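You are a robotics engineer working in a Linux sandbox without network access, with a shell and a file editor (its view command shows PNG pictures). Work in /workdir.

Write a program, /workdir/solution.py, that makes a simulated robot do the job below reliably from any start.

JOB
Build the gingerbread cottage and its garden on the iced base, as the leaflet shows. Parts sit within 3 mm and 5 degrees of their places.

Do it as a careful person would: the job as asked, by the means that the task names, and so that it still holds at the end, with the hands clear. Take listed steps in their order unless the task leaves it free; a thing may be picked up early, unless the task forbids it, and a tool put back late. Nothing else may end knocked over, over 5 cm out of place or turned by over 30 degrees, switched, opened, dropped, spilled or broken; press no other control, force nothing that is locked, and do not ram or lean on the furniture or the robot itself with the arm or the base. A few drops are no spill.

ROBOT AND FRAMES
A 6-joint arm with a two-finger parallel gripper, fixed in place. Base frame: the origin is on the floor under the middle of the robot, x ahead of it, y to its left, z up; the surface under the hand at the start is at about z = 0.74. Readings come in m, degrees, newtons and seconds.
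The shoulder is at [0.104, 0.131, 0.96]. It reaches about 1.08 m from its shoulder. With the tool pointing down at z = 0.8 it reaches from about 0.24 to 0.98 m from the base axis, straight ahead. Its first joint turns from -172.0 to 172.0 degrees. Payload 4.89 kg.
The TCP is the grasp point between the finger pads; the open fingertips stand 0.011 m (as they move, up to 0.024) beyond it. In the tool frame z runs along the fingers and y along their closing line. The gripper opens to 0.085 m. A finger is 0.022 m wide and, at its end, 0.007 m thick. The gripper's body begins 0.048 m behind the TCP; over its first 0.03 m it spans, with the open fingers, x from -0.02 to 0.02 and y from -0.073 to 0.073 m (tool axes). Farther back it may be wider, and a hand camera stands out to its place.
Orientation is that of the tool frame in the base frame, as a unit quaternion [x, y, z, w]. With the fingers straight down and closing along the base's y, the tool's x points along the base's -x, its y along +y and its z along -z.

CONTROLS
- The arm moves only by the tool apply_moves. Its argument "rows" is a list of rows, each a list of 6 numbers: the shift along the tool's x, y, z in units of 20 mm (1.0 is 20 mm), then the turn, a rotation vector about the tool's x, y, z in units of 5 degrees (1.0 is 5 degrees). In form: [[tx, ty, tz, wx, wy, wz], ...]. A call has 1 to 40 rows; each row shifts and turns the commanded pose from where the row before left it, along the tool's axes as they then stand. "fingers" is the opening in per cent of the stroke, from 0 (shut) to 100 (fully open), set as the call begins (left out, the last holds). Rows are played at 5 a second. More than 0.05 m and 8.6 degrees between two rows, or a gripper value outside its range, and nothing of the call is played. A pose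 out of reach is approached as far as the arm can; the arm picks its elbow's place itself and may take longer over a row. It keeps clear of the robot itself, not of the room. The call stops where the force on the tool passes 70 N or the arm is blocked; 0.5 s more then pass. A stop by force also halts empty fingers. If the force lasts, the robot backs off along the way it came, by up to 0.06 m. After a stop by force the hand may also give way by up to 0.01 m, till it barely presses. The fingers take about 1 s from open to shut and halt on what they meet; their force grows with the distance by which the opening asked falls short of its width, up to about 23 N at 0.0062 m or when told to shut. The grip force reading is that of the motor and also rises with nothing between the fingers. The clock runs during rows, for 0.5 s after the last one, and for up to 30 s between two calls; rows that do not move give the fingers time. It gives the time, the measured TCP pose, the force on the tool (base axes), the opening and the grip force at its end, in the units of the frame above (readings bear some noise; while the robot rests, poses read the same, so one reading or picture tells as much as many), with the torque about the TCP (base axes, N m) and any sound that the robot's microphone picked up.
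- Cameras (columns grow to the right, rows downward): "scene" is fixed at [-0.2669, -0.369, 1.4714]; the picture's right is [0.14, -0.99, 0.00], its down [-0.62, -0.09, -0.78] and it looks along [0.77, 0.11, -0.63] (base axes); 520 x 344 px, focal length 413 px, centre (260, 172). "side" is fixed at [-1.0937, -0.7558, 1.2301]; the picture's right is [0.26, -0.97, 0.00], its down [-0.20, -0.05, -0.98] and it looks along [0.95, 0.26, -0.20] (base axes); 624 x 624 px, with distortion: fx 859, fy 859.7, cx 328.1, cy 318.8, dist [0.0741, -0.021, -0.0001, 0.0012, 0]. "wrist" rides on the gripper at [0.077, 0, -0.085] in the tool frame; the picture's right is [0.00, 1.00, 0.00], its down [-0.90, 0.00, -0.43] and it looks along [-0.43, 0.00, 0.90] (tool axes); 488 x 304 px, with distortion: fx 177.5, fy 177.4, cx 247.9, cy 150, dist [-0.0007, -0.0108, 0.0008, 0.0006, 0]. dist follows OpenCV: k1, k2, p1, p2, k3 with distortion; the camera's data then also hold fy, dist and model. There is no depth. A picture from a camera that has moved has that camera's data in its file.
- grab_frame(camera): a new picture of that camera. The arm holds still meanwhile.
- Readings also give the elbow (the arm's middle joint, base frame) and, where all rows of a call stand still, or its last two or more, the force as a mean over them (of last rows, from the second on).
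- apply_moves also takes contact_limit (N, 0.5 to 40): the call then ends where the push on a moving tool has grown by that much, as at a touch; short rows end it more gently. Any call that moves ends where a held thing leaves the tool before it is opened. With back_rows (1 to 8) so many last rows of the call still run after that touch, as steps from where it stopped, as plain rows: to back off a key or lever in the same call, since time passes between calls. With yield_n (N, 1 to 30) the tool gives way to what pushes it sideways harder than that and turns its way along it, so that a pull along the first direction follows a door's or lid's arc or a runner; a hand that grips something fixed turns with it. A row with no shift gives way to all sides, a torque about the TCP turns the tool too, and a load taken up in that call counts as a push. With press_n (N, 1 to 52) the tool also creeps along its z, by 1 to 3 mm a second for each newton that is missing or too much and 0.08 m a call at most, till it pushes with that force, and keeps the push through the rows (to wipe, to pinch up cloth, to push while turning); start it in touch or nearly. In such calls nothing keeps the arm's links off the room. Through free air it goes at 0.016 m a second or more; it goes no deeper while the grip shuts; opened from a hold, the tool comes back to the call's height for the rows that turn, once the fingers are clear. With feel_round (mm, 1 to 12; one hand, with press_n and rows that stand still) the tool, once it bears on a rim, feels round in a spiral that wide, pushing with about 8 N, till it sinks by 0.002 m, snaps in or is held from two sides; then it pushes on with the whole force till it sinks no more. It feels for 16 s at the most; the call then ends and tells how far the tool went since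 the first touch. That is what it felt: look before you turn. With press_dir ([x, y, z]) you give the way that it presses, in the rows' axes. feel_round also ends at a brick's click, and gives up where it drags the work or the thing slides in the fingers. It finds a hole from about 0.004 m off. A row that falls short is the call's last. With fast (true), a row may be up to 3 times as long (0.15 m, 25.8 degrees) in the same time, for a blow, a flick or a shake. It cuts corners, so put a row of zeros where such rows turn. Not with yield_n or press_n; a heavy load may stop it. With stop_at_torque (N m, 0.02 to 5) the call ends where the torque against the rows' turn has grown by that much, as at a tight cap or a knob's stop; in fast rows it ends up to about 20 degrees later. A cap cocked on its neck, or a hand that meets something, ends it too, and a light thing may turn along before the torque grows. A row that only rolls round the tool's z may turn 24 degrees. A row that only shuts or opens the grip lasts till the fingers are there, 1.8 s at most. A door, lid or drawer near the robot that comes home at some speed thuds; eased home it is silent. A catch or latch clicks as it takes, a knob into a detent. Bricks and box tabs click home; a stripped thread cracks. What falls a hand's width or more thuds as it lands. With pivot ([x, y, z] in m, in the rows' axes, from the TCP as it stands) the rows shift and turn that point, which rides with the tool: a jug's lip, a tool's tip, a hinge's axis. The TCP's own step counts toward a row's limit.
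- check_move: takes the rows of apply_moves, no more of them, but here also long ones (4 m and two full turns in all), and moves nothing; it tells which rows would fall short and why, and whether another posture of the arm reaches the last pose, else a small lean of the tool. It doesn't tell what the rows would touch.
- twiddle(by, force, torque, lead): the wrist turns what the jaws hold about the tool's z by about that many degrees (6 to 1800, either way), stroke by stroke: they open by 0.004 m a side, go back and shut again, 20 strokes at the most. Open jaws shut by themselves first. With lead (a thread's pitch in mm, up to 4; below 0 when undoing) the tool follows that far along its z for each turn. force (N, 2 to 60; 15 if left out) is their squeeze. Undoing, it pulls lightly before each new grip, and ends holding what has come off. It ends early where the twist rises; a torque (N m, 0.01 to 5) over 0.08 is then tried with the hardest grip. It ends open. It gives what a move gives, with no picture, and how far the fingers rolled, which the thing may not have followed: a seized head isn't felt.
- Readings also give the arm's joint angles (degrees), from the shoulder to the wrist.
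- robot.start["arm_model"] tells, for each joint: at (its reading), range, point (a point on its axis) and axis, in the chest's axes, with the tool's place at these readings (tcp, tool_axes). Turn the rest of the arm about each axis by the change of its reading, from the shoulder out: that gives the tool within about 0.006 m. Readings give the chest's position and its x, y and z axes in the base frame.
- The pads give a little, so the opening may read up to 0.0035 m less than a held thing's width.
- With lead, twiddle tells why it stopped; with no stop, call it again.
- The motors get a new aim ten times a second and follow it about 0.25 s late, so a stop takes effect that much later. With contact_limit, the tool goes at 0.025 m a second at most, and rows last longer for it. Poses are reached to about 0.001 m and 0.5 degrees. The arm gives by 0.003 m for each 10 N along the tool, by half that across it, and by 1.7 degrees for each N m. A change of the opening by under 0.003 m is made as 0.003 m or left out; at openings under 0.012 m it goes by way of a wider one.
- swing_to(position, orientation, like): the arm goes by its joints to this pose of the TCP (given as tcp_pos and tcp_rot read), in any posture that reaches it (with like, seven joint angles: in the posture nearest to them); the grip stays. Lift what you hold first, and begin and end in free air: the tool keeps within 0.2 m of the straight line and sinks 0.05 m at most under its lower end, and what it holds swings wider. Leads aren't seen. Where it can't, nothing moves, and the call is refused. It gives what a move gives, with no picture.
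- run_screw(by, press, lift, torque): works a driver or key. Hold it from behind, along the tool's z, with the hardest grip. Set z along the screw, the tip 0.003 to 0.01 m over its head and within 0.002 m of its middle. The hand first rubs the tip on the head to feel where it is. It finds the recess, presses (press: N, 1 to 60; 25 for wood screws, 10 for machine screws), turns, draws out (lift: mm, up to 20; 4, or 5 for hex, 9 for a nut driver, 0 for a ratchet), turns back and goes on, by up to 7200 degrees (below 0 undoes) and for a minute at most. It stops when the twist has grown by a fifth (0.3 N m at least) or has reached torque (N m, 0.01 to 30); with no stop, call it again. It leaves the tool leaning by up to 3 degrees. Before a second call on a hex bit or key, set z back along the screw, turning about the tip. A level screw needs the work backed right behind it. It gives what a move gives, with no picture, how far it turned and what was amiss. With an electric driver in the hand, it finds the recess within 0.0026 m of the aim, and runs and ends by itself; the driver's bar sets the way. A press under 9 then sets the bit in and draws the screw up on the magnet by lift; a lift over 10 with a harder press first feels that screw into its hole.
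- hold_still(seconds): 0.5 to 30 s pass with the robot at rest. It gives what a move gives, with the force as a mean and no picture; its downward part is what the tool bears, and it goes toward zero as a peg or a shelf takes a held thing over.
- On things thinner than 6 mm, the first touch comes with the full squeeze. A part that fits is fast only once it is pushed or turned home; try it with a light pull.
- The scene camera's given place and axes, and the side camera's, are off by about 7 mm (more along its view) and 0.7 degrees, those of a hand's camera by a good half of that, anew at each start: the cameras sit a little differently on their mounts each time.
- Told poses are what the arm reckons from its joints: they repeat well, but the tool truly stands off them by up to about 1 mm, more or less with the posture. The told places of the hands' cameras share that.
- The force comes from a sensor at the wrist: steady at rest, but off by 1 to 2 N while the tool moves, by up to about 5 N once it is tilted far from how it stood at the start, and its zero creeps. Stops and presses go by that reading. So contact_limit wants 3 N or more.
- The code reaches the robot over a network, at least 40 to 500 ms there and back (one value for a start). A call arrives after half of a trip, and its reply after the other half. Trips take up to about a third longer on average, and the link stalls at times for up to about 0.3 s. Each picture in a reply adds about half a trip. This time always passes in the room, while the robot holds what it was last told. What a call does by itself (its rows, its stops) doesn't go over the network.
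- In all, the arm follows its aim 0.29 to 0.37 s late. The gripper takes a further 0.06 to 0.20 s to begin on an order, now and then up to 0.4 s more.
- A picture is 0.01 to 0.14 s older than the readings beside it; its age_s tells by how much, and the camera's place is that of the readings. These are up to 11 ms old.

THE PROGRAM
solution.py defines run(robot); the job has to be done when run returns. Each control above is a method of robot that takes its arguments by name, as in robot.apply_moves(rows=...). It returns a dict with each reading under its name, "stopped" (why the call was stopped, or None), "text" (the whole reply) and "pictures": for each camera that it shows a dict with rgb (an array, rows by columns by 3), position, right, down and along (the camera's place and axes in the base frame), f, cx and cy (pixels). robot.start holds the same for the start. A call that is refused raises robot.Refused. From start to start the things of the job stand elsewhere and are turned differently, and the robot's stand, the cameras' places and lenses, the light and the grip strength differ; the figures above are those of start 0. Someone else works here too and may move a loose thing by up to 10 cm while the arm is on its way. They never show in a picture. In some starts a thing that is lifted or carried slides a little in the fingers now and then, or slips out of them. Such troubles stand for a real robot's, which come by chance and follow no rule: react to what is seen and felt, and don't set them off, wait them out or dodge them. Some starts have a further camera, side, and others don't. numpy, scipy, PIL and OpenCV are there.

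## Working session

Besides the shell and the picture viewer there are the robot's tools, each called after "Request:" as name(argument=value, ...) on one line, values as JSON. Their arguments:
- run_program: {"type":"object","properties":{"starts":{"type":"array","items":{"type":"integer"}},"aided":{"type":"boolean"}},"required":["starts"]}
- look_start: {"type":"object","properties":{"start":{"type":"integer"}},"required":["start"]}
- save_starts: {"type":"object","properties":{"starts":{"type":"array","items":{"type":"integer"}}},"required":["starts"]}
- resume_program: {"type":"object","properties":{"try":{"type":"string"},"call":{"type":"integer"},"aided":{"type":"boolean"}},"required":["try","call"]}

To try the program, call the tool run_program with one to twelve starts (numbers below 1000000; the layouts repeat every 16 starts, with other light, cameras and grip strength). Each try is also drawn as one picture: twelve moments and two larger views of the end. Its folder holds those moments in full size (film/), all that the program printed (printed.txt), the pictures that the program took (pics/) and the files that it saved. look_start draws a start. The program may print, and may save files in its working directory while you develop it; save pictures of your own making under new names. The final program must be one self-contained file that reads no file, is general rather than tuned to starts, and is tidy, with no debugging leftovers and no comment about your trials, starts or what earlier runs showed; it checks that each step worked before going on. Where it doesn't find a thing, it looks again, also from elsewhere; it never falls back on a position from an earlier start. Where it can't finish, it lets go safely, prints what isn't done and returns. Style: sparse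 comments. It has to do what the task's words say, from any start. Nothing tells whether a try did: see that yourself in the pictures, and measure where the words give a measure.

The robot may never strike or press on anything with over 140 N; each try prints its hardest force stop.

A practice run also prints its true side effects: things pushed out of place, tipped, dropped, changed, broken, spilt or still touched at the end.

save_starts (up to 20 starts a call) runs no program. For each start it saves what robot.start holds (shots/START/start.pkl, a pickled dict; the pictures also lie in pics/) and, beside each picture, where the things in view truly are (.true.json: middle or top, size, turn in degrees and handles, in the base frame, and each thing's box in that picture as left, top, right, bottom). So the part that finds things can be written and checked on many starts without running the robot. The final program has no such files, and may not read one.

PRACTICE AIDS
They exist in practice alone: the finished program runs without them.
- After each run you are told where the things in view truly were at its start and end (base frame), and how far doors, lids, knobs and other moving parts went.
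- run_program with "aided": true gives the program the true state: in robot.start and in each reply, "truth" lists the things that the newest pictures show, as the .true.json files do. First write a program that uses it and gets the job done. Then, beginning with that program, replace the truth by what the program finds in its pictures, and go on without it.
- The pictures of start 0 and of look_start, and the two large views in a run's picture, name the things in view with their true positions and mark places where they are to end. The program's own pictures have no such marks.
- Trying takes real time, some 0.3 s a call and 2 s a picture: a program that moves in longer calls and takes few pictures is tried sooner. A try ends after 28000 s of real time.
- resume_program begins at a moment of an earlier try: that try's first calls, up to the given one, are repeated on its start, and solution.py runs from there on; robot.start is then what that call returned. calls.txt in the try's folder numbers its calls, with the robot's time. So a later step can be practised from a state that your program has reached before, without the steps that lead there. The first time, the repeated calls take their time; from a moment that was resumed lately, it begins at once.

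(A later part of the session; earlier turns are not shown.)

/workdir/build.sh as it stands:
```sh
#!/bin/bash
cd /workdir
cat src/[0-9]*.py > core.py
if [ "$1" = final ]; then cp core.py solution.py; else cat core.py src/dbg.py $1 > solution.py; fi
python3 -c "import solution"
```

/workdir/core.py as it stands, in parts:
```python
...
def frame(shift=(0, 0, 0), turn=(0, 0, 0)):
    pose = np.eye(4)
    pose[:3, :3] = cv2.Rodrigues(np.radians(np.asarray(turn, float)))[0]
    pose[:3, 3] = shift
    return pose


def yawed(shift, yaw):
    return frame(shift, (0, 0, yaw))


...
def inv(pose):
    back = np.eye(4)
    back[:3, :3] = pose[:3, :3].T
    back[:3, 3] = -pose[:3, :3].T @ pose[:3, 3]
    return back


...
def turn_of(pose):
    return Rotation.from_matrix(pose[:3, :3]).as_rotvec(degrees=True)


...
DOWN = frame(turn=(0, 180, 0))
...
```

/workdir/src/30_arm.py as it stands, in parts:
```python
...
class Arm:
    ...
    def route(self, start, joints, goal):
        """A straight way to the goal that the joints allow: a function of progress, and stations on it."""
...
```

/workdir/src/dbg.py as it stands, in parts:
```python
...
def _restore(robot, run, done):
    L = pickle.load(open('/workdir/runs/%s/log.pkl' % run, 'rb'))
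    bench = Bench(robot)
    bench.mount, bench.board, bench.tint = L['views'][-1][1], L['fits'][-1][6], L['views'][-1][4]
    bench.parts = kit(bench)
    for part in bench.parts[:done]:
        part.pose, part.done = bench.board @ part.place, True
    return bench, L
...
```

```bash
cd /workdir && cat src/20_vision.py
```

```text
# ---------------------------------------------------------------- the hand

def fingertip(opening):
    """How far the fingertips stand beyond the TCP."""
    return np.sqrt(57.5 ** 2 - (opening / 2 - 5.7) ** 2) - 33.0


def finger_hulls(opening):
    """Corner points of the fingers' convex pieces, in the tool frame."""
    tip, inner = fingertip(opening), opening / 2
    pieces = [[(11, inner, tip), (11, inner + 8, tip), (11, inner, tip - 38), (11, inner + 16, tip - 30)],
              [(14, inner + 1, tip - 38), (14, inner + 16, tip - 28), (14, inner + 33, tip - 48),
               (14, inner + 1, tip - 50)],
              [(20, inner + 3, tip - 48), (20, inner + 32, tip - 48), (20, 72, -70), (20, 7, -75)]]
    hulls = [np.array([(sx * x, side * y, z) for x, y, z in piece for sx in (-1, 1)])
             for piece in pieces for side in (-1, 1)]
    return hulls + [np.array(list(itertools.product((-20, 20), (-30, 30), (-48, -75))))]


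# ---------------------------------------------------------------- pictures

RANDOM = np.random.default_rng(0)
DISC = cv2.getStructuringElement(cv2.MORPH_ELLIPSE, (5, 5))


class View:
    """A picture with its camera; mount corrects the camera's told pose and tint its colours."""

    def __init__(self, picture, mount=np.eye(4), tool=None, opening=None, tint=1.0):
        axes = Rotation.from_matrix(np.column_stack([picture[k] for k in ('right', 'down', 'along')]))
        self.told = frame(np.array(picture['position']) * 1000, axes.as_rotvec(degrees=True))
        self.pose, self.tool = self.told @ mount, tool
        self.focal = np.array([picture['f'], picture.get('fy', picture['f'])])
        self.centre = np.array([picture['cx'], picture['cy']]) - 0.5
        self.dist = np.array(picture.get('dist', np.zeros(5)), float)
        self.take((picture['rgb'] * tint).astype(np.float32))
        self.free = np.zeros(self.rgb.shape[:2], np.uint8)
        self.free[3:-3, 3:-3] = 1
        if tool is not None:
            for hull in finger_hulls(opening):
                pixels = np.round(self.project(carry(tool, hull))).astype(np.int32)
                cv2.fillConvexPoly(self.free, cv2.convexHull(pixels), 0)
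            self.free = cv2.erode(self.free, np.ones((5, 5), np.uint8))

    def take(self, rgb):
        self.rgb, soft = rgb, cv2.GaussianBlur(rgb, (0, 0), 0.5)
        self.level = cv2.GaussianBlur(rgb.mean(2), (0, 0), 2.5) + 25
        self.slopes = [cv2.Scharr(soft, cv2.CV_32F, *way) / 32 for way in ((1, 0), (0, 1))]

    def unpiped(self):
        """This view without its thin white lines."""
        view = copy.copy(self)
        view.take(cv2.morphologyEx(self.rgb, cv2.MORPH_OPEN, DISC))
        return view

    @property
    def eye(self):
        return self.pose[:3, 3]

    def project(self, points, pose=None):
        local = carry(inv(self.pose if pose is None else pose), points)
        depth = np.maximum(local[..., 2], 1.0)
        x, y = local[..., 0] / depth, local[..., 1] / depth
        k1, k2, p1, p2, k3 = self.dist
        r2 = np.minimum(x * x + y * y, 3.6)
        radial = 1 + r2 * (k1 + r2 * (k2 + r2 * k3))
        bent = np.stack([x * radial + 2 * p1 * x * y + p2 * (r2 + 2 * x * x),
                         y * radial + p1 * (r2 + 2 * y * y) + 2 * p2 * x * y], -1)
        return np.clip(bent * self.focal + self.centre, -5000, 5000)

    def ray(self, pixel):
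        matrix = np.array([[self.focal[0], 0, self.centre[0]], [0, self.focal[1], self.centre[1]], [0, 0, 1]])
        x, y = cv2.undistortPoints(np.array([[pixel]], float), matrix, self.dist)[0, 0]
        return unit(self.pose[:3, :3] @ (x, y, 1))

    def at_height(self, pixel, height):
        ray = self.ray(pixel)
        return self.eye + ray * (height - self.eye[2]) / min(ray[2], -0.05)

    @staticmethod
    def sample(image, pixels, how=cv2.INTER_LINEAR):
        grid = pixels.reshape(-1, pixels.shape[-2], 2).astype(np.float32)
        return cv2.remap(image, grid, None, how).reshape(pixels.shape[:-1] + image.shape[2:])

    def shows(self, pixels):
        return self.sample(self.free, pixels, cv2.INTER_NEAREST) > 0

    def colours(self, points):
        """Colours at these points, and where they are in plain view."""
        pixels = self.project(points)
        return self.sample(self.rgb, pixels), self.shows(pixels)

    def contrast(self, pixels, normals, signed=False, how=cv2.INTER_LINEAR):
        """Colour change across an edge; signed, it counts only a rise of brightness."""
        change = sum(self.sample(self.slopes[k], pixels, how) * normals[..., k, None] for k in (0, 1))
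        return np.maximum(change[..., 1], 0) if signed else np.sqrt((change ** 2).mean(-1))

    def visible_edges(self, shape, pose, others):
        rims = shape.edges(carry(inv(pose), self.eye))
        points = carry(pose, rims[:, :3])
        if not len(points):
            return rims
        keep = self.shows(self.project(points))
        for other, where in others:
            back = inv(where)
            keep &= ~other.hides(carry(back, points), carry(back, self.eye))
        return rims[keep]

    def outline(self, points, tangents):
        """Pixels of edge points and the normals there, to the left of the tangents."""
        pixels = self.project(points)
        way = unit(self.project(points + 0.1 * tangents) - pixels)
        return pixels, way[..., ::-1] * (1, -1)

    def match(self, shape, pose, others, reach):
        """Model points, with the nearest clear edge in the picture for each."""
        rims = self.visible_edges(shape, pose, others)
        if not len(rims):
            return np.zeros((0, 3)), np.zeros((0, 2)), np.zeros((0, 2)), np.zeros(0)
        pixels, normals = self.outline(carry(pose, rims[:, :3]), rims[:, 3:] @ pose[:3, :3].T)
        offsets = span(reach + 0.25, 0.25)
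        profile = self.contrast(pixels[:, None] + offsets[:, None] * normals[:, None], normals[:, None],
                                getattr(shape, 'bright_left', False), cv2.INTER_CUBIC)
        left, middle, right = profile[:, :-2], profile[:, 1:-1], profile[:, 2:]
        peaks = middle * (middle > left) * (middle >= right)
        best = (peaks * np.exp(-(offsets[1:-1] / reach) ** 2)).argmax(1)
        left, middle, right, peak = (a[np.arange(len(best)), best] for a in (left, middle, right, peaks))
        offset = offsets[1 + best] + 0.125 * (right - left) / np.maximum(2 * middle - left - right, 1e-3) * (peak > 0)
        strength = peak / self.sample(self.level, pixels)
        return rims[:, :3], pixels + offset[:, None] * normals, normals, np.clip((strength - 0.015) / 0.06, 0, 1)


def search(views, shape, poses, others=()):
    """The one of these poses whose edges lie best on the pictures' edges."""
    poses = np.array(poses)
    middle = poses[len(poses) // 2]
    score = np.zeros(len(poses))
    for view in views:
        rims = view.visible_edges(shape, middle, others)
        rims = rims[::max(1, len(rims) // 200)]
        for first in range(0, len(poses) if len(rims) else 0, 2000):
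            turns = poses[first:first + 2000, :3, :3].transpose(0, 2, 1)
            points = rims[:, :3] @ turns + poses[first:first + 2000, None, :3, 3]
            pixels, normals = view.outline(points, rims[:, 3:] @ turns)
            strength = view.contrast(pixels, normals, getattr(shape, 'bright_left', False))
            strength = strength / (view.sample(view.level, pixels) + 1) * view.shows(pixels)
            score[first:first + 2000] += (strength / (strength + 0.06)).sum(1)
    return poses[score.argmax()]


def around(pose, **spans):
    """Poses near this one; x, y, z shift along its axes and rx, ry, rz turn about them."""
    steps = [span(*spans[key]) if key in spans else [0.0] for key in ('x', 'y', 'z', 'rx', 'ry', 'rz')]
    steps = np.array(list(itertools.product(*steps)))
    moves = np.tile(np.eye(4), (len(steps), 1, 1))
    moves[:, :3, 3] = steps[:, :3]
    moves[:, :3, :3] = Rotation.from_rotvec(steps[:, 3:], degrees=True).as_matrix()
    return pose @ moves


def jitter(count, shift, turn):
    moves = np.tile(np.eye(4), (count, 1, 1))
    moves[:, :3, 3] = RANDOM.normal(0, shift, (count, 3))
    moves[:, :3, :3] = Rotation.from_rotvec(RANDOM.normal(0, turn, (count, 3)), degrees=True).as_matrix()
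    return moves


def refine(views, shape, pose, doubt, others=(), reaches=(3, 2, 1.5, 1.5)):
    """Fits the pose to the edges. Gives the pose and the share of edges that it explains."""
    doubt = np.array(doubt, float)
    free = doubt > 0
    values = np.zeros(free.sum())

    def moved(values):
        step = np.zeros(6)
        step[free] = values
        return pose @ frame(step[:3], step[3:])

    for reach in reaches:
        matches = [view.match(shape, moved(values), others, reach) for view in views]
        weight = np.concatenate([m[3] for m in matches])
        if weight.sum() < 8:
            return pose, 0.0

        def misses(values):
            now = moved(values)
            return np.concatenate([((view.project(carry(now, points)) - found) * normals).sum(1)
                                   for view, (points, found, normals, _) in zip(views, matches)])

        for _ in range(4):
            miss = misses(values)
            slope = np.column_stack([(misses(values + step) - miss) / 0.01 for step in 0.01 * np.eye(len(values))])
            trust = weight / (1 + (miss / (0.25 * reach)) ** 2) ** 2
            normal = slope.T @ (slope * trust[:, None]) + np.diag(doubt[free] ** -2)
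            values = values - np.linalg.solve(normal, slope.T @ (trust * miss) + values * doubt[free] ** -2)
    return moved(values), float(np.mean((weight > 0.2) & (abs(misses(values)) < 0.8)))


def spot_base(view, height, centre, reach, grain):
    """Matches the base's pattern in the picture as seen from above. Gives a score and the board's pose."""
    grid = np.stack(np.meshgrid(span(reach, grain), span(reach, grain)), -1) + centre
    colours, seen = view.colours(np.dstack([grid, np.full(grid.shape[:2], height + ICING)]))
    if seen.sum() < 100:
        return -1.0, None
    white = np.log(colours.min(2) + 20)
    white[~seen] = np.median(white[seen])
    pattern = np.full((341, 341), -0.5, np.float32)
    cv2.rectangle(pattern, (170 - 105, 170 - 75), (170 + 105, 170 + 75), 0.0, 40)
    cv2.rectangle(pattern, (170 - 105, 170 - 75), (170 + 105, 170 + 75), 0.0, -1)
    cv2.fillPoly(pattern, [np.round(cut + 170).astype(np.int32) for cut in CUTS], -1.2)
    pattern = cv2.GaussianBlur(pattern, (0, 0), grain / 2)
    used = np.zeros_like(pattern)
    used[170 - 110:170 + 111, 170 - 140:170 + 141] = 1
    steps = span(180, grain)
    local = np.stack(np.meshgrid(steps, steps), -1)
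    best = (-1.0, None)
    for yaw in range(0, 360, 3):
        pixels = local @ yawed((0, 0, 0), yaw)[:2, :2] + 170
        scores = cv2.matchTemplate(white, View.sample(pattern, pixels), cv2.TM_CCOEFF_NORMED,
                                   mask=View.sample(used, pixels, cv2.INTER_NEAREST))
        scores[~(abs(scores) <= 1)] = -1
        row, column = np.unravel_index(scores.argmax(), scores.shape)
        if scores[row, column] > best[0]:
            place = grid[row + len(steps) // 2, column + len(steps) // 2]
            best = (float(scores[row, column]), yawed((*place, height), yaw))
    return best


def is_red(rgb):
    red, green, blue = np.moveaxis(rgb + 4, -1, 0)
    return (red > 1.9 * green) & (blue > 0.72 * green) & (red > 60)


def is_orange(rgb):
    red, green, blue = np.moveaxis(rgb + 4, -1, 0)
    return (blue < 0.3 * red) & (green > 0.36 * red) & (green < 0.8 * red) & (red > 0.55 * np.percentile(red, 70))


def is_brown(rgb):
    red, green, blue = np.moveaxis(rgb + 4, -1, 0)
    return (green > 0.36 * red) & (green < 0.7 * red) & (blue < 0.8 * green) & (blue < 0.5 * red)


def is_green(rgb):
    red, green, blue = np.moveaxis(rgb + 4, -1, 0)
    return (green > 1.25 * red) & (green > 1.4 * blue)


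def patch(view, test, known):
    """A picture that is 1 where the colour shows, -1 where it doesn't, and 0 on the fingers and known parts."""
    covered = 1 - view.free
    for shape, pose in known:
        rims = shape.edges(carry(inv(pose), view.eye))
        if len(rims):
            pixels = np.round(view.project(carry(pose, rims[:, :3]))).astype(np.int32)
            cv2.fillConvexPoly(covered, cv2.convexHull(pixels), 1)
    covered = cv2.dilate(covered, DISC)
    mask = cv2.morphologyEx(cv2.medianBlur(test(view.rgb).astype(np.uint8), 3), cv2.MORPH_CLOSE, DISC) * (1 - covered)
    cv2.drawContours(mask, cv2.findContours(mask, cv2.RETR_EXTERNAL, cv2.CHAIN_APPROX_NONE)[0], -1, 1, -1)
    return (2 * mask.astype(np.float32) - 1) * (1 - covered)


def climb(rate, poses, sizes, counts):
    """A narrowing random search from the best of these poses. Gives those that are left, the best first."""
    scores = rate(poses)
    for size, count in zip(np.geomspace(*sizes, 20), np.geomspace(*counts, 20).astype(int)):
        poses = poses[np.argsort(-scores)[:count], None]
        trials = np.concatenate([poses, poses @ jitter(60, 0.5 * size, size)], 1)
        rates = rate(trials)
        poses, scores = trials[np.arange(count), rates.argmax(1)], rates.max(1)
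    return poses[np.argsort(-scores)]


def best_covers(views, patches, shape, point):
    """Poses near the point in which a biscuit covers the most of its colour and has the same outline."""
    face = shape.face(np.sqrt(np.prod((shape.high - shape.low)[::2])) / 10) - shape.middle
    rims = shape.rims[shape.rims[:, 1] == shape.half]
    rims = rims[::len(rims) // 50] - (*shape.middle, 0, 0, 0)
    soft = [cv2.GaussianBlur(mask, (0, 0), 2) for mask in patches]
    apart = [sum(cv2.distanceTransform(np.uint8(mask == side), cv2.DIST_L2, 5) for side in (-1, 1)) for mask in patches]

    def cover(poses):
        points = face @ poses[..., :3, :3].swapaxes(-1, -2) + poses[..., None, :3, 3]
        return sum((abs((unit(view.eye - poses[..., :3, 3]) * poses[..., :3, 1]).sum(-1)) + 0.2)
                   * view.sample(mask, view.project(points)).mean(-1) for view, mask in zip(views, soft))

    def outline(poses):
        score = 4 * cover(poses)
        for view, distances in zip(views, apart):
            sight = (view.eye - poses[..., None, :3, 3]) @ poses[..., :3, :3] - rims[:, :3]
            points = np.broadcast_to(rims[:, :3], sight.shape).copy()
            points[..., 1] *= np.sign(sight[..., 1] * (sight[..., 2] * rims[:, 3] - sight[..., 0] * rims[:, 5]))
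            pixels = view.project(points @ poses[..., :3, :3].swapaxes(-1, -2) + poses[..., None, :3, 3])
            score = score - np.minimum(view.sample(distances, pixels), 5).mean(-1)
        return score

    rests = np.array([yawed(point, yaw) @ frame(turn=(lean, 0, 0)) for yaw in range(0, 360, 10) for lean in (0, 45, 90)])
    poses = climb(cover, np.vstack([rests @ jitter(len(rests), 10, 10) for _ in range(30)]), (10, 3), (80, 20))
    poses = np.vstack([poses, poses @ frame(turn=(0, 180, 0))])
    return climb(outline, poses, (5, 0.5), (40, 4))[:3] @ frame(-shape.middle)


def stripiest(views, points):
    """The pose near these points where red stripes on white repeat as on the candy stick, and the share that do."""
    along = (np.arange(56) - 27.5) * STRIPE_PITCH / 8
    wave = np.exp(2j * np.pi * np.arange(8) / 8) / 8
    hues = [np.log((view.rgb + 20) / (view.rgb[..., 1:2] + 20)) for view in views]

    def rate(poses):
        axes = poses[..., None, :3, 3] + along[:, None] * poses[..., None, :3, 1]
        score = 0
        for view, hue in zip(views, hues):
            pixels = view.project(axes)
            red, _, blue = np.moveaxis(view.sample(hue, pixels), -1, 0).reshape(3, *poses.shape[:-2], 7, 8)
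            white = (blue > -0.22) & (red > 0) & view.shows(pixels).reshape(red.shape)
            beats = red @ wave * white.all(-1) * (red.min(-1) < 0.12)
            in_step = (beats * np.exp(-1j * np.angle(beats.sum(-1, keepdims=True)))).real
            score = score + np.tanh(in_step / 0.02).mean(-1)
        return score / len(views)

    poses = np.tile(np.eye(4), (len(points), 1, 1))
    poses[:, :3, 3] = points
    poses[:, :3, :3] = Rotation.from_euler('xz', RANDOM.normal(0, (15, 360), (len(points), 2)), degrees=True).as_matrix()
    best = climb(rate, poses, (8, 1), (100, 2))[:1]
    return best[0], rate(best)[0]


def whitest(views, poses):
    """The one of these poses of the lollipop whose stick is most white beside its surroundings."""
    along = np.arange(-62, -18, 2.0)[:, None]
    score = np.zeros(len(poses))
    for view in views:
        middle = poses[:, None, :3, 3] + along * poses[:, None, :3, 2]
        aside = 5.5 * unit(np.cross(poses[:, None, :3, 2], middle - view.eye))
        (on, seen), (left, _), (right, _) = (view.colours(middle + k * aside) for k in (0, -1, 1))
        lead = np.log((on.min(2) + 20) / (np.maximum(left.min(2), right.min(2)) + 20))
        score += (np.clip(lead, -0.1, 0.2) * seen).sum(1)
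    return poses[score.argmax()]


def blobs(view, test, height, radius):
    """Pixels of round patches of a colour that may be this large, at this height or somewhat above it."""
    mask = cv2.morphologyEx(test(view.rgb).astype(np.uint8), cv2.MORPH_CLOSE, np.ones((3, 3), np.uint8))
    found = []
    for contour in cv2.findContours(mask, cv2.RETR_EXTERNAL, cv2.CHAIN_APPROX_NONE)[0]:
        pixel, sides, _ = cv2.minAreaRect(contour)
        across = 2 * radius * view.focal[0] / carry(inv(view.pose), view.at_height(pixel, height))[2]
        if 0.45 * across < min(sides) + 1 < 2.2 * across and max(sides) < 3 * across:
            found.append(pixel)
    return found


def middles(mask):
    """Pixels in the middle of the larger pieces of a patch."""
    _, _, stats, centres = cv2.connectedComponentsWithStats(cv2.erode(np.uint8(mask > 0), np.ones((2, 2), np.uint8)))
    return list(centres[1:][stats[1:, cv2.CC_STAT_AREA] > 50])


def crossings(views, marks, tolerance):
    """Points where lines of sight nearly meet, through a marked pixel in each view."""
    found = []
    for pixels in itertools.product(*marks):
        across = [np.eye(3) - np.outer(ray, ray) for ray in (view.ray(pixel) for view, pixel in zip(views, pixels))]
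        point = np.linalg.lstsq(sum(across), sum(matrix @ view.eye for matrix, view in zip(across, views)), rcond=None)[0]
        if all(np.linalg.norm(matrix @ (point - view.eye)) < tolerance for matrix, view in zip(across, views)):
            found.append(point)
    return found


def calibrate(views, boards, start):
    """The camera's mount and the board's pose that explain all views; boards holds each view's own fit."""
    matches = [view.match(BASE_TOP, board, (), 2) for view, board in zip(views, boards)]

    def unpack(values):
        return frame(values[:3], values[3:6]), start @ yawed(values[6:9], values[9])

    def misses(values):
        mount, board = unpack(values)
        return np.concatenate([((view.project(carry(board, points), view.told @ mount) - found) * normals).sum(1)
                               * weight for view, (points, found, normals, weight) in zip(views, matches)])

    rough = least_squares(misses, np.zeros(10), loss='soft_l1', f_scale=0.5)
    fine = least_squares(misses, rough.x, loss='cauchy', f_scale=0.3)
    return (*unpack(fine.x), float(np.median(abs(fine.fun))))
```

```bash
cd /workdir && cat src/dbg.py tmp/drop.py tmp/key.sh tmp/fits.py tmp/calls.py; ls; ls runs 2>/dev/null | tail -20; nproc
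```

```text
# ---- development only
import pickle, traceback, time, os
_LOG = {'views': [], 'fits': [], 'calls': [], 'held': [], 'truth': []}
_job = [None]
_truth = [None]
def _pic(self, camera):
    r = self.robot.grab_frame(camera=camera)
    _truth[0] = r.get('truth')
    return r['pictures'][camera]
Arm.picture = _pic
def _fmt(pose):
    return '%s %s' % (np.round(pose[:3, 3], 1).tolist(), np.round(turn_of(pose), 1).tolist())
_view_init = View.__init__
def _vi(self, picture, mount=np.eye(4), tool=None, opening=None, tint=1.0):
    _view_init(self, picture, mount, tool, opening, tint)
    self.n = len(_LOG['views'])
    _LOG['views'].append((picture, mount, tool, opening, tint))
    j = _job[0]
    _LOG['held'].append((j.load.name, j.held, _name(j.load.shape)) if j and j.load else None)
    _LOG['truth'].append(_truth[0])
    if j and j.load and _truth[0]:
        ts = [t for t in _truth[0] if j.load.name.split()[-1] in t['name']]
        if ts:
            t = min(ts, key=lambda t: np.linalg.norm(np.array(t['centre']) * 1000 - tool[:3, 3]))
            print('  T v%d' % self.n, 'true-est', np.round(carry(inv(j.board), np.array(t['centre']) * 1000) - carry(inv(j.board) @ tool @ j.held, j.load.middle), 1), 'tilt', t['tilt'])
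View.__init__ = _vi
def _name(shape):
    return [k for k, v in globals().items() if v is shape and k.isupper()][0]
_refine = refine
def refine(views, shape, pose, doubt, *a, **k):
    out = _refine(views, shape, pose, doubt, *a, **k)
    others = a[0] if a else k.get('others', ())
    b = _job[0].board if _job[0].board is not None else np.eye(4)
    pts = [v.project(carry(out[0], v.visible_edges(shape, out[0], others)[:, :3])) for v in views]
    _LOG['fits'].append(([v.n for v in views], _name(shape), pose, out[0], out[1], pts, b))
    print('  fit#%d %s v%s %.2f by %s at %s' % (len(_LOG['fits']) - 1, _name(shape), [v.n for v in views], out[1], _fmt(inv(pose) @ out[0]), _fmt(inv(b) @ out[0])))
    return out
_note = Arm.note
def _nt(self, reply):
    _note(self, reply)
    self.reply = reply
    _LOG['calls'].append({k: v for k, v in reply.items() if k not in ('pictures', 'arm_model')})
    extra = [l for l in reply['text'].split('\n') if l.split(':')[0] not in ('clock', 'tcp_pos', 'tcp_rot', 'wrist_force', 'mean force', 'torque', 'gripper_width', 'gripper_force', 'joint angles', 'elbow', 'chest position', 'chest axes', "joints allow a turn about the tool's z of") and 'changed by as much' not in l]
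    if extra: print('  !! t=%.1f' % reply['clock'], extra)
Arm.note = _nt
def _wrap(cls, name, post=None):
    f = vars(cls)[name]
    def g(self, *a, **k):
        if post is None: print('==', name, getattr(self, 'name', ''), 't=%.0f' % _job[0].arm.reply['clock'], 'cpu %.0f' % time.process_time(), 'call', len(_LOG['calls']) + len(_LOG['views']) - len(_job[0].first_pictures) - 1)
        r = f(self, *a, **k)
        if post: post(self, r, *a, **k)
        return r
    setattr(cls, name, g)
def _pm(self, r, *goals, **k):
    d, a = gap(self.tool, goals[-1])
    if d > 1.8 or a > 0.7: print('  landed off %.2f mm %.2f deg' % (d, a))
_wrap(Arm, 'move', _pm)
_wrap(Arm, 'feel', lambda self, r, goal, *a, **k: print('  feel left %.2f' % r, np.round((inv(goal) @ self.tool)[:3, 3], 1), 'stop' if self.stopped else '', self.force, 'w %.1f g %.1f' % (self.opening, self.squeeze)))
_wrap(Bench, 'grasp', lambda self, r, *a, **k: print('  grasped w %.1f g %.1f' % (self.arm.opening, self.arm.squeeze), 'held', _fmt(self.held)))
_wrap(Bench, 'reach', lambda self, r, part, g: print('  grip', type(r).__name__, 'w', r.width, _fmt(r.pose), 'tilt %.0f' % tilt(part.pose @ r.pose)))
_wrap(Bench, 'bring_to_rest', lambda self, r, a: print('  rest at', _fmt(inv(self.board) @ r)))
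_wrap(Bench, 'survey', lambda self, r: print('  mount', _fmt(self.mount), 'board', _fmt(self.board), 'tint', np.round(self.tint, 2)))
_wrap(Biscuit, 'touch_down', lambda self, r, *a: print('  touch-down: held', _fmt(self.bench.held)))
for _c in (Part, Biscuit, Knobbed, Roof, Stick, Lollipop):
    for _n in list(vars(_c)):
        if _n in ('fetch', 'put', 'hunt', 'confirm', 'put_aside', 'straighten', 'stand_up'): _wrap(_c, _n)
_job_init = Bench.__init__
def _ji(self, robot):
    _job[0] = self
    _job_init(self, robot)
Bench.__init__ = _ji
_run = run
def run(robot):
    try:
        _run(robot)
    except Exception:
        print(traceback.format_exc())
    finally:
        print(' ' * 2600)
        print('END t=%.0f cpu %.0f views %d' % (_job[0].arm.reply['clock'], time.process_time(), len(_LOG['views'])), 'not done:', [p.name for p in _job[0].parts if not p.done])
        pickle.dump(_LOG, open('log.pkl', 'wb'))


def _restore(robot, run, done):
    L = pickle.load(open('/workdir/runs/%s/log.pkl' % run, 'rb'))
    bench = Bench(robot)
    bench.mount, bench.board, bench.tint = L['views'][-1][1], L['fits'][-1][6], L['views'][-1][4]
    bench.parts = kit(bench)
    for part in bench.parts[:done]:
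        part.pose, part.done = bench.board @ part.place, True
    return bench, L
def _true(bench, key):
    r = bench.arm.robot.grab_frame(camera='scene')
    ts = [t for t in r['truth'] + bench.arm.robot.grab_frame(camera='wrist')['truth'] if key in t['name']]
    t = ts[0]
    print('  TRUE', key, np.round(carry(inv(bench.board), np.array(t['centre']) * 1000), 1), 'tilt', t['tilt'], 'yaw', t['yaw'])
    return t

_DROP = {'left': None, 'done': set()}
_rng = None
_KEYS = _DROP_KEYS if '_DROP_KEYS' in globals() else ('wall', 'gable', 'roof', 'stick', 'tree', 'lollipop')
_play = Arm.play
def _dplay(self, poses, **options):
    b = _job[0]
    if self.holding and b.load.name not in _DROP['done'] and any(k in b.load.name for k in _KEYS) and not options:
        if _DROP['left'] is None: _DROP['left'] = int(_rng.integers(6, 42))
        k = _DROP['left']
        if k < len(poses):
            _DROP['done'].add(b.load.name); _DROP['left'] = None
            if k and not _play(self, poses[:k]): return False
            self.holding = False
            _play(self, poses[k:k + 3], fingers=float((self.opening + 5) / 0.87))
            print('DROPPED', b.load.name, 'at', np.round(carry(inv(b.board) @ self.tool @ b.held, b.load.middle)))
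            self.fingers(b.grip.width - 3)
            raise Slipped('dev drop')
        _DROP['left'] -= len(poses)
    return _play(self, poses, **options)
Arm.play = _dplay
_hunt = Part.hunt
def _dh(self):
    _hunt(self)
    b = self.bench
    p = inv(b.board) @ self.pose
    print('FOUND', self.name, np.round(carry(p, self.middle), 1), 'tilt %.0f' % angle(p[:3, 2], UP), 'normal %.0f' % angle(p[:3, 1], UP))
    ts = [t for t in _truth[0] or [] if self.name.split()[-1] in t['name'] or (self.name.split()[-1] == 'tree' and self.name in t['name'])]
    if ts:
        t = min(ts, key=lambda t: np.linalg.norm(np.array(t['centre']) * 1000 - self.pose[:3, 3]))
        print('TRUE ', t['name'], np.round(carry(inv(b.board), np.array(t['centre']) * 1000), 1), 'tilt', t['tilt'])
Part.hunt = _dh
_run0 = _run
def _run(robot):
    global _rng
    _rng = np.random.default_rng(int(robot.start['pictures']['scene']['rgb'].sum()))
    _run0(robot)
#!/bin/bash
# key.sh RUN : troubles only
for d in /workdir/runs/$1*; do echo "## $(basename $d)"; grep -E '^[a-zA-Z]|!!|grip Pinch|rest at|Error' $d/printed.txt | grep -v '^TRUE' | cut -c1-130 | uniq -c | sed 's/^ *1 //; s/^ *//' | head -${2:-14}; done
import sys; sys.path.insert(0,'/workdir')
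from core import *
import pickle, glob
run=glob.glob("/workdir/runs/"+sys.argv[1].zfill(3).replace(":","_start")+("*" if ":" not in sys.argv[1] else ""))[0]
L=pickle.load(open(run+'/log.pkl','rb'))
ims=[];S=float(__import__('os').environ.get('S',2))
for a in sys.argv[2:]:
    if a[0]=='v': items=[(int(a[1:]),None,a)]
    else:
        f=L['fits'][int(a)]; items=[(n,p,'#%s v%d %s %.2f'%(a,n,f[1],f[4])) for n,p in zip(f[0],f[5])]
    for n,p,t in items:
        v=View(*L['views'][n]); im=v.rgb[:,:,::-1].astype('u1')
        im=cv2.resize(im,None,fx=S,fy=S,interpolation=cv2.INTER_CUBIC)
        cs=cv2.findContours(cv2.resize(v.free,None,fx=S,fy=S),cv2.RETR_LIST,cv2.CHAIN_APPROX_NONE)[0]; cv2.drawContours(im,cs,-1,(160,80,0),1)
        if p is not None:
            for q in (p+0.5)*S-0.5: cv2.circle(im,tuple(np.round(q*16).astype(int)),10,(0,255,0),-1,cv2.LINE_AA,4)
        W=int(320*S);H=int(260*S)
        c=(p.mean(0)*S if p is not None and len(p) else np.array([244,130])*S)
        x0=int(np.clip(c[0]-W/2,0,im.shape[1]-W));y0=int(np.clip(c[1]-H/2,0,im.shape[0]-H))
        im=im[y0:y0+H,x0:x0+W].copy(); cv2.putText(im,t,(5,18),0,0.55,(0,255,255),1,cv2.LINE_AA); ims.append(im)
cols=min(3,len(ims))
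while len(ims)%cols: ims.append(ims[0]*0)
cv2.imwrite('/workdir/tmp/a.png',np.vstack([np.hstack(ims[i:i+cols]) for i in range(0,len(ims),cols)]))
import sys,pickle,glob,numpy as np
sys.path.insert(0,'/workdir')
from core import *
run=glob.glob(f'/workdir/runs/{sys.argv[1]}')[0]
L=pickle.load(open(run+'/log.pkl','rb'))
b=(L['fits'] or pickle.load(open('/workdir/runs/020_start7/log.pkl','rb'))['fits'])[-1][6]
t0,t1=float(sys.argv[2]),float(sys.argv[3])
for c in L['calls']:
    if t0<=c['clock']<=t1:
        T=inv(b)@frame(np.array(c['tcp_pos'])*1000,Rotation.from_quat(c['tcp_rot']).as_rotvec(degrees=True))
        print('%.1f'%c['clock'],np.round(T[:3,3],1),'F',c['wrist_force'],'T',c['torque'],'w %.1f'%(c['gripper_width']*1000),'g',c['gripper_force'],(c['stopped'] or '')[:110])
build.sh
core.py
pics
runs
shots
solution.py
src
start0
tmp
025_start7
026_start7
027_start7
028_start7
029_start0
029_start1
029_start2
029_start4
029_start5
029_start6
030_start0
030_start1
030_start4
030_start7
031_start1
031_start10
031_start3
031_start7
031_start8
031_start9
2
```

```bash
cd /workdir && bash tmp/key.sh 031 70 | cut -c1-170 | head -330
```

```text
## 031_start1
FOUND left roof [ 244.6 -134.1    0.9] tilt 0 normal 90
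FOUND right roof [237.5  36.   -1.2] tilt 5 normal 90
FOUND lollipop [-68.8 136.1   9.1] tilt 76 normal 90
DROPPED right wall at [-2.  6. 73.]
right wall: dev drop
FOUND right wall [-1.7  4.6 51.5] tilt 0 normal 90
DROPPED left wall at [-72.   5.  57.]
left wall: dev drop
FOUND left wall [-72.1   4.6  40.9] tilt 1 normal 90
DROPPED window gable at [-30.  45. 143.]
window gable: dev drop
FOUND window gable [-27.9  43.8  76.9] tilt 2 normal 88
DROPPED door gable at [-125.  -74.   99.]
door gable: dev drop
FOUND door gable [-176.2 -150.4    8.5] tilt 105 normal 19
grip Pinch w 9.9 [-71.8, 25.4, 70.8] [98.0, 69.3, -0.0] tilt 51
rest at [-180.0, 0.0, 0.0] [0.0, 0.0, 120.0]
FOUND door gable [-219.6  -11.6   21.1] tilt 74 normal 17
grip Pinch w 9.9 [75.0, 20.7, 74.0] [-96.8, -116.4, 67.8] tilt 53
rest at [-180.0, 0.0, 0.0] [-0.0, -0.0, -120.0]
FOUND door gable [-177.3  -14.7   59.3] tilt 0 normal 90
DROPPED left roof at [-174.  -41.   41.]
left roof: dev drop
FOUND left roof [-165.7  -80.5   20.4] tilt 1 normal 91
DROPPED right roof at [178.  19.  63.]
right roof: dev drop
FOUND right roof [214.7  27.    0.7] tilt 0 normal 90
!! t=806.9 ['heard: thud']
DROPPED candy stick at [ 48.   5. 165.]
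candy stick: dev drop
right roof: the fingers met something
FOUND candy stick [86.   4.7 14.7] tilt 1 normal 89
20 candy stick: the hand has no room to take it
Stopped: the candy stick could not be put in its place. Not done: candy stick, notched tree, pointed tree, lollipop
END t=1228 cpu 114 views 211 not done: ['candy stick', 'notched tree', 'pointed tree', 'lollipop']
## 031_start10
FOUND left roof [240.4 -90.1   0.5] tilt 1 normal 90
FOUND right roof [239.9   9.9   0.3] tilt 1 normal 90
FOUND lollipop [-361.5 -151.7    5. ] tilt 90 normal 90
DROPPED right wall at [12.  5. 57.]
right wall: dev drop
FOUND right wall [11.3  4.7 41.1] tilt 1 normal 91
DROPPED left wall at [-247.  -61.   73.]
left wall: dev drop
FOUND left wall [-274.8  -82.5   33.8] tilt 1 normal 89
DROPPED window gable at [-30.  82. 111.]
window gable: dev drop
FOUND window gable [-30.   81.1  76.9] tilt 1 normal 89
DROPPED door gable at [-30. -74. 123.]
door gable: dev drop
FOUND door gable [-29.5 -56.5  73.7] tilt 20 normal 110
DROPPED left roof at [-146. -120.   42.]
left roof: dev drop
FOUND left roof [-104.7 -137.1    2. ] tilt 8 normal 89
right roof: the fingers met something
DROPPED candy stick at [329. -35.  50.]
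candy stick: dev drop
FOUND candy stick [355.1 -39.8  20.7] tilt 1 normal 89
DROPPED notched tree at [152.  -5.  81.]
notched tree: dev drop
FOUND notched tree [177.6  17.4  40.7] tilt 1 normal 90
DROPPED pointed tree at [100.  18. 156.]
pointed tree: dev drop
FOUND pointed tree [102.1  18.2  70.9] tilt 0 normal 90
!! t=1108.9 ['heard: thud, thud']
DROPPED lollipop at [-323. -135.  217.]
!! t=1110.8 ['heard: thud, thud']
lollipop: dev drop
3 lollipop: it was not found
Stopped: the lollipop could not be put in its place. Not done: lollipop
END t=1642 cpu 84 views 259 not done: ['lollipop']
## 031_start3
FOUND left roof [ 235.2 -117.6    0.8] tilt 1 normal 90
FOUND right roof [239.7   9.3   0.3] tilt 1 normal 90
FOUND lollipop [-160.8   33.9   13.2] tilt 86 normal 90
DROPPED right wall at [-300.  -30.   93.]
right wall: dev drop
FOUND right wall [-300.4  -28.7   33.5] tilt 1 normal 91
DROPPED left wall at [-217.  -35.   93.]
left wall: dev drop
FOUND left wall [-246.9  -58.    33.2] tilt 1 normal 91
DROPPED window gable at [-178.   85.   99.]
window gable: dev drop
FOUND window gable [-217.7   93.4   58.9] tilt 1 normal 89
!! t=389.9 ['stopped in row 8: the held thing left the tool; the commanded pose is now the measured one']
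door gable: it slipped out of the fingers
FOUND door gable [-268.7  -43.8   15.2] tilt 90 normal 0
grip Pinch w 9.9 [-73.4, 23.4, 72.4] [99.6, 76.6, 8.7] tilt 55
rest at [-180.0, 90.0, 0.0] [-0.0, -0.0, -120.0]
FOUND door gable [-142.7   72.    22.7] tilt 79 normal 14
grip Pinch w 9.9 [73.4, 23.4, 72.4] [-93.9, -122.0, 78.8] tilt 55
rest at [-180.0, -45.0, 0.0] [0.0, 0.0, 120.0]
!! t=645.5 ['heard: thud']
DROPPED left roof at [ 235. -117.  117.]
left roof: dev drop
FOUND left roof [ 233.9 -115.2    0.9] tilt 0 normal 90
!! t=687.4 ['stopped in row 6: the held thing left the tool; the commanded pose is now the measured one']
left roof: it slipped out of the fingers
FOUND left roof [ 233.6 -114.1    0.8] tilt 0 normal 90
DROPPED candy stick at [261. -23.  50.]
candy stick: dev drop
FOUND candy stick [294.6 -30.1   6.2] tilt 0 normal 90
DROPPED notched tree at [ 78. -35.  73.]
!! t=920.3 ['heard: crash']
notched tree: dev drop
3 notched tree: it was not found
Stopped: the notched tree could not be put in its place. Not done: notched tree, pointed tree, lollipop
END t=1400 cpu 109 views 239 not done: ['notched tree', 'pointed tree', 'lollipop']
## 031_start7
FOUND left roof [239.7 -90.7   0.9] tilt 1 normal 90
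FOUND right roof [239.7   9.1   1. ] tilt 1 normal 90
FOUND lollipop [-196.3  154.3    8.1] tilt 70 normal 90
DROPPED right wall at [-251.  -17.   73.]
right wall: dev drop
FOUND right wall [-276.4  -21.    44.5] tilt 1 normal 89
DROPPED left wall at [-104.    5.   73.]
left wall: dev drop
FOUND left wall [-92.1  24.1  21.5] tilt 91 normal 1
grip Pinch w 13.8 [52.5, 25.5, 63.7] [100.8, 100.8, -41.8] tilt 46
left wall: the fingers met something
grip Pinch w 13.8 [52.5, 26.8, 61.8] [94.2, 94.2, -49.0] tilt 36
left wall: the fingers met something
grip Pinch w 13.8 [52.5, 23.5, 66.0] [107.3, 107.3, -33.8] tilt 56
left wall: the fingers met something
grip Pinch w 66 [11.0, 13.6, 33.0] [-0.0, 127.3, -127.3] tilt 1
rest at [495.0, 63.0, -6.5] [90.0, -0.0, 0.0]
grip Pinch w 13.8 [52.5, 25.5, 63.7] [100.8, 100.8, -41.8] tilt 44
!! t=346.5 ["out of reach, approached as far as the arm can: row 40 (row 40: the arm would meet the robot's body; short by 0.002
left wall: the arm was stopped: out of reach
!! t=347.4 ["out of reach, approached as far as the arm can: row 1 (row 1: the arm would meet the robot's body; short by 0.004 m
!! t=348.4 ["out of reach, approached as far as the arm can: row 1 (row 1: the arm would meet the robot's body; short by 0.011 m
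left wall: the arm was stopped: out of reach
!! t=349.4 ["out of reach, approached as far as the arm can: row 1 (row 1: the arm would meet the robot's body; short by 0.004 m
!! t=350.4 ["out of reach, approached as far as the arm can: row 1 (row 1: the arm would meet the robot's body; short by 0.011 m
left wall: the arm was stopped: out of reach
!! t=351.3 ["out of reach, approached as far as the arm can: row 1 (row 1: the arm would meet the robot's body; short by 0.004 m
!! t=352.3 ["out of reach, approached as far as the arm can: row 1 (row 1: the arm would meet the robot's body; short by 0.011 m
left wall: the arm was stopped: out of reach
!! t=353.3 ["out of reach, approached as far as the arm can: row 1 (row 1: the arm would meet the robot's body; short by 0.004 m
!! t=354.3 ["out of reach, approached as far as the arm can: row 1 (row 1: the arm would meet the robot's body; short by 0.011 m
left wall: the arm was stopped: out of reach
!! t=355.2 ["out of reach, approached as far as the arm can: row 1 (row 1: the arm would meet the robot's body; short by 0.004 m
!! t=356.2 ["out of reach, approached as far as the arm can: row 1 (row 1: the arm would meet the robot's body; short by 0.011 m
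left wall: the arm was stopped: out of reach
!! t=357.2 ["out of reach, approached as far as the arm can: row 1 (row 1: the arm would meet the robot's body; short by 0.004 m
!! t=358.2 ["out of reach, approached as far as the arm can: row 1 (row 1: the arm would meet the robot's body; short by 0.011 m
left wall: the arm was stopped: out of reach
!! t=359.1 ["out of reach, approached as far as the arm can: row 1 (row 1: the arm would meet the robot's body; short by 0.004 m
!! t=360.1 ["out of reach, approached as far as the arm can: row 1 (row 1: the arm would meet the robot's body; short by 0.011 m
left wall: the arm was stopped: out of reach
!! t=361.1 ["out of reach, approached as far as the arm can: row 1 (row 1: the arm would meet the robot's body; short by 0.004 m
!! t=362.1 ["out of reach, approached as far as the arm can: row 1 (row 1: the arm would meet the robot's body; short by 0.011 m
left wall: the arm was stopped: out of reach
!! t=363.1 ["out of reach, approached as far as the arm can: row 1 (row 1: the arm would meet the robot's body; short by 0.004 m
!! t=364.2 ["out of reach, approached as far as the arm can: row 1 (row 1: the arm would meet the robot's body; short by 0.011 m
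left wall: the arm was stopped: out of reach
!! t=365.1 ["out of reach, approached as far as the arm can: row 1 (row 1: the arm would meet the robot's body; short by 0.004 m
!! t=366.1 ["out of reach, approached as far as the arm can: row 1 (row 1: the arm would meet the robot's body; short by 0.011 m
left wall: the arm was stopped: out of reach
!! t=367.1 ["out of reach, approached as far as the arm can: row 1 (row 1: the arm would meet the robot's body; short by 0.004 m
!! t=368.1 ["out of reach, approached as far as the arm can: row 1 (row 1: the arm would meet the robot's body; short by 0.011 m
left wall: the arm was stopped: out of reach
!! t=369.0 ["out of reach, approached as far as the arm can: row 1 (row 1: the arm would meet the robot's body; short by 0.004 m
!! t=370.0 ["out of reach, approached as far as the arm can: row 1 (row 1: the arm would meet the robot's body; short by 0.011 m
left wall: the arm was stopped: out of reach
!! t=371.0 ["out of reach, approached as far as the arm can: row 1 (row 1: the arm would meet the robot's body; short by 0.004 m
!! t=372.0 ["out of reach, approached as far as the arm can: row 1 (row 1: the arm would meet the robot's body; short by 0.011 m
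left wall: the arm was stopped: out of reach
!! t=373.0 ["out of reach, approached as far as the arm can: row 1 (row 1: the arm would meet the robot's body; short by 0.004 m
!! t=373.9 ["out of reach, approached as far as the arm can: row 1 (row 1: the arm would meet the robot's body; short by 0.011 m
left wall: the arm was stopped: out of reach
!! t=374.9 ["out of reach, approached as far as the arm can: row 1 (row 1: the arm would meet the robot's body; short by 0.004 m
!! t=375.9 ["out of reach, approached as far as the arm can: row 1 (row 1: the arm would meet the robot's body; short by 0.011 m
left wall: the arm was stopped: out of reach
!! t=376.9 ["out of reach, approached as far as the arm can: row 1 (row 1: the arm would meet the robot's body; short by 0.004 m
Stopped: the left wall could not be put in its place. Not done: left wall, window gable, door gable, left roof, right roof, candy 
!! t=383.7 ["out of reach, approached as far as the arm can: row 30 (row 30: the arm would meet the robot's body; short by 0.002
The hand could not be taken away: the arm was stopped: out of reach.
END t=384 cpu 33 views 55 not done: ['left wall', 'window gable', 'door gable', 'left roof', 'right roof', 'candy stick', 'notched
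## 031_start8
FOUND left roof [239.6 -92.4   0.6] tilt 1 normal 90
FOUND right roof [240.8   7.6   0.6] tilt 1 normal 90
FOUND lollipop [-182.5   96.2   11.2] tilt 80 normal 90
DROPPED right wall at [-15.   6.  73.]
right wall: dev drop
FOUND right wall [-19.4  21.1  21.3] tilt 90 normal 0
grip Pinch w 13.8 [52.5, 25.5, 63.7] [100.8, 100.8, -41.8] tilt 45
rest at [-180.0, -0.0, 0.0] [-0.0, -0.0, -120.0]
DROPPED left wall at [-72.   6.  66.]
left wall: dev drop
FOUND left wall [-73.1   5.8  41.2] tilt 1 normal 91
DROPPED window gable at [-30.  82.  99.]
window gable: dev drop
FOUND window gable [-29.6  81.6  77.1] tilt 1 normal 91
DROPPED door gable at [-30. -36. 147.]
door gable: dev drop
FOUND door gable [-33.4 -95.9  21.5] tilt 90 normal 0
grip Pinch w 9.9 [-73.4, 23.4, 72.4] [99.6, 76.6, 8.7] tilt 55
!! t=451.7 ['stopped in row 8: the held thing left the tool; the commanded pose is now the measured one']
door gable: it slipped out of the fingers
FOUND door gable [ -36. -127.   11.] tilt 108 normal 18
grip Pinch w 9.9 [-71.8, 25.4, 70.8] [98.0, 69.3, -0.0] tilt 59
rest at [-180.0, -0.0, 0.0] [0.0, 0.0, 120.0]
FOUND door gable [-218.   -13.4   14.7] tilt 84 normal 8
grip Pinch w 9.9 [-73.4, 23.4, 72.4] [99.6, 76.6, 8.7] tilt 47
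rest at [-180.0, -0.0, 0.0] [0.0, 0.0, 120.0]
FOUND door gable [-232.5  -27.8   19.7] tilt 90 normal 4
grip Pinch w 9.9 [73.4, 23.4, 72.4] [-93.9, -122.0, 78.8] tilt 52
rest at [-180.0, -0.0, 0.0] [-0.0, -0.0, -120.0]
FOUND door gable [-130.5  -28.5   20.7] tilt 79 normal 13
grip Pinch w 9.9 [-73.4, 23.4, 72.4] [99.6, 76.6, 8.7] tilt 52
door gable: the fingers met something
grip Pinch w 9.9 [-71.8, 25.4, 70.8] [98.0, 69.3, -0.0] tilt 42
door gable: the fingers met something
grip Pinch w 13.8 [54.5, 24.9, 7.0] [69.3, -69.3, 69.3] tilt 13
rest at [495.0, 104.0, -6.5] [90.0, 0.0, -0.0]
grip Pinch w 9.9 [71.8, 25.4, 70.8] [90.0, 127.3, -90.0] tilt 45
rest at [525.0, 30.0, -10.0] [-0.0, -0.0, -90.0]
28 door gable: no viewpoint is free
Stopped: the door gable could not be put in its place. Not done: door gable, left roof, right roof, candy stick, notched tree, poi
The hand could not be taken away: a pose is out of reach.
END t=920 cpu 162 views 122 not done: ['door gable', 'left roof', 'right roof', 'candy stick', 'notched tree', 'pointed tree', 'lo
## 031_start9
FOUND left roof [240.2 -90.    0.4] tilt 1 normal 90
FOUND right roof [240.   10.    0.5] tilt 1 normal 90
FOUND lollipop [-198.8   45.    11.3] tilt 81 normal 90
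DROPPED right wall at [-192.   -2.   93.]
right wall: dev drop
FOUND right wall [-226.7    8.2   24.4] tilt 45 normal 135
grip Pinch w 13.8 [52.5, -20.8, 68.4] [-113.4, 113.4, 25.1] tilt 20
rest at [-165.0, 120.0, 0.0] [0.0, 0.0, 30.0]
!! t=256.3 ['stopped in row 14: the held thing left the tool; the commanded pose is now the measured one']
left wall: it slipped out of the fingers
FOUND left wall [-176.8  -26.5   18.5] tilt 70 normal 20
grip Pinch w 13.8 [-52.5, 23.5, 66.0] [107.3, 107.3, -33.8] tilt 35
DROPPED left wall at [-172.    8.  116.]
left wall: dev drop
FOUND left wall [-299.4   36.9   81.3] tilt 129 normal 97
5 left wall: the fingers did not close on it
left wall: the fingers met something
FOUND left wall [-185.5  -15.6   21. ] tilt 73 normal 18
grip Pinch w 13.8 [-52.5, 23.5, 66.0] [107.3, 107.3, -33.8] tilt 39
rest at [-165.0, 120.0, 0.0] [-0.0, -0.0, -150.0]
DROPPED window gable at [-30.  82. 136.]
window gable: dev drop
FOUND window gable [-81.7 128.3  10.3] tilt 108 normal 18
grip Pinch w 13.8 [-54.5, 27.2, 3.0] [54.3, -54.3, 77.6] tilt 4
window gable: the fingers met something
grip Pinch w 9.9 [68.6, 24.7, 67.6] [41.8, 100.8, -100.8] tilt 18
rest at [495.0, 149.0, -6.5] [90.0, -0.0, 0.0]
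grip Pinch w 9.9 [73.4, 23.4, 72.4] [-93.9, -122.0, 78.8] tilt 54
!! t=830.7 ['stopped in row 15: the held thing left the tool; the commanded pose is now the measured one']
window gable: it slipped out of the fingers
FOUND window gable [496.2  65.6  -6.2] tilt 90 normal 0
grip Pinch w 9.9 [-71.8, 25.4, 70.8] [98.0, 69.3, -0.0] tilt 45
!! t=958.9 ['stopped in row 5: the held thing left the tool; the commanded pose is now the measured one']
window gable: it slipped out of the fingers
FOUND window gable [496.7  64.7  -6.2] tilt 89 normal 1
grip Pinch w 9.9 [71.8, 25.4, 70.8] [90.0, 127.3, -90.0] tilt 45
!! t=1110.9 ['stopped in row 18: the held thing left the tool; the commanded pose is now the measured one']
window gable: it slipped out of the fingers
FOUND window gable [485.  -18.5  -1.5] tilt 89 normal 5
grip Pinch w 9.9 [-73.4, 23.4, 72.4] [99.6, 76.6, 8.7] tilt 51
!! t=1178.1 ["out of reach, approached as far as the arm can: row 2 (row 2: the arm would meet the robot's body; short by 0.003 
window gable: the arm was stopped: out of reach
!! t=1179.3 ["out of reach, approached as far as the arm can: row 1 (row 1: the arm would meet the robot's body; short by 0.004 
!! t=1180.5 ["out of reach, approached as far as the arm can: row 1 (row 1: the arm would meet the robot's body; short by 0.013 
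window gable: the arm was stopped: out of reach
!! t=1181.8 ["out of reach, approached as far as the arm can: row 1 (row 1: the arm would meet the robot's body; short by 0.004 
!! t=1183.0 ["out of reach, approached as far as the arm can: row 1 (row 1: the arm would meet the robot's body; short by 0.013 
window gable: the arm was stopped: out of reach
!! t=1184.2 ["out of reach, approached as far as the arm can: row 1 (row 1: the arm would meet the robot's body; short by 0.004 
!! t=1185.5 ["out of reach, approached as far as the arm can: row 1 (row 1: the arm would meet the robot's body; short by 0.013 
window gable: the arm was stopped: out of reach
!! t=1186.7 ["out of reach, approached as far as the arm can: row 1 (row 1: the arm would meet the robot's body; short by 0.004 
!! t=1187.9 ["out of reach, approached as far as the arm can: row 1 (row 1: the arm would meet the robot's body; short by 0.013 
window gable: the arm was stopped: out of reach
!! t=1189.1 ["out of reach, approached as far as the arm can: row 1 (row 1: the arm would meet the robot's body; short by 0.004 
!! t=1190.3 ["out of reach, approached as far as the arm can: row 1 (row 1: the arm would meet the robot's body; short by 0.013 
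window gable: the arm was stopped: out of reach
!! t=1191.5 ["out of reach, approached as far as the arm can: row 1 (row 1: the arm would meet the robot's body; short by 0.004 
!! t=1192.8 ["out of reach, approached as far as the arm can: row 1 (row 1: the arm would meet the robot's body; short by 0.013 
window gable: the arm was stopped: out of reach
!! t=1194.0 ["out of reach, approached as far as the arm can: row 1 (row 1: the arm would meet the robot's body; short by 0.004 
!! t=1195.3 ["out of reach, approached as far as the arm can: row 1 (row 1: the arm would meet the robot's body; short by 0.013 
window gable: the arm was stopped: out of reach
!! t=1196.5 ["out of reach, approached as far as the arm can: row 1 (row 1: the arm would meet the robot's body; short by 0.004 
!! t=1197.8 ["out of reach, approached as far as the arm can: row 1 (row 1: the arm would meet the robot's body; short by 0.013 
window gable: the arm was stopped: out of reach
!! t=1199.0 ["out of reach, approached as far as the arm can: row 1 (row 1: the arm would meet the robot's body; short by 0.004 
!! t=1200.2 ["out of reach, approached as far as the arm can: row 1 (row 1: the arm would meet the robot's body; short by 0.013 
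window gable: the arm was stopped: out of reach
!! t=1201.4 ["out of reach, approached as far as the arm can: row 1 (row 1: the arm would meet the robot's body; short by 0.004 
```

```bash
cd /workdir && cat > tmp/t_check.py <<'EOF'

def _run(robot):
    bench, L = _restore(robot, '030_start7', 0)
    arm = bench.arm
    print(robot.start['arm_model'])
    def rows_to(poses):
        steps = [inv(a) @ b for a, b in zip([arm.aim] + poses, poses)]
        return [[float(v) for v in np.r_[s[:3, 3] / 20, turn_of(s) / 5]] for s in steps]
    first = True
    for x in (200, 350, 450, 525):
      for y in (-120, 0, 120):
        for z in (30, 200):
          for heading, lean in ((90, 0), (180, 0), (180, 50), (0, 50), (90, 50), (-90, 50)):
            goal = bench.board @ yawed((x, y, z), heading) @ frame(turn=(0, -lean, 0)) @ DOWN
            found = arm.route(arm.tool, arm.joints, goal)
            if found is None:
                print(x, y, z, heading, lean, 'no route'); continue
            st = found[2]
            st = st[::-1][::1 + len(st) // 30][::-1]
            t0 = time.time()
            r = robot.check_move(rows=rows_to([p for p, j in st]))
            if first: print(r); first = False
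            print(x, y, z, heading, lean, np.round(st[-1][1]), len(st), r['text'][:260].replace('\n', ' | '), {k: v for k, v in r.items() if k not in ('text',)} if 'short' in r['text'] and x == 525 and y == 0 else '')
EOF
./build.sh tmp/t_check.py
```

```text
(no output)
```

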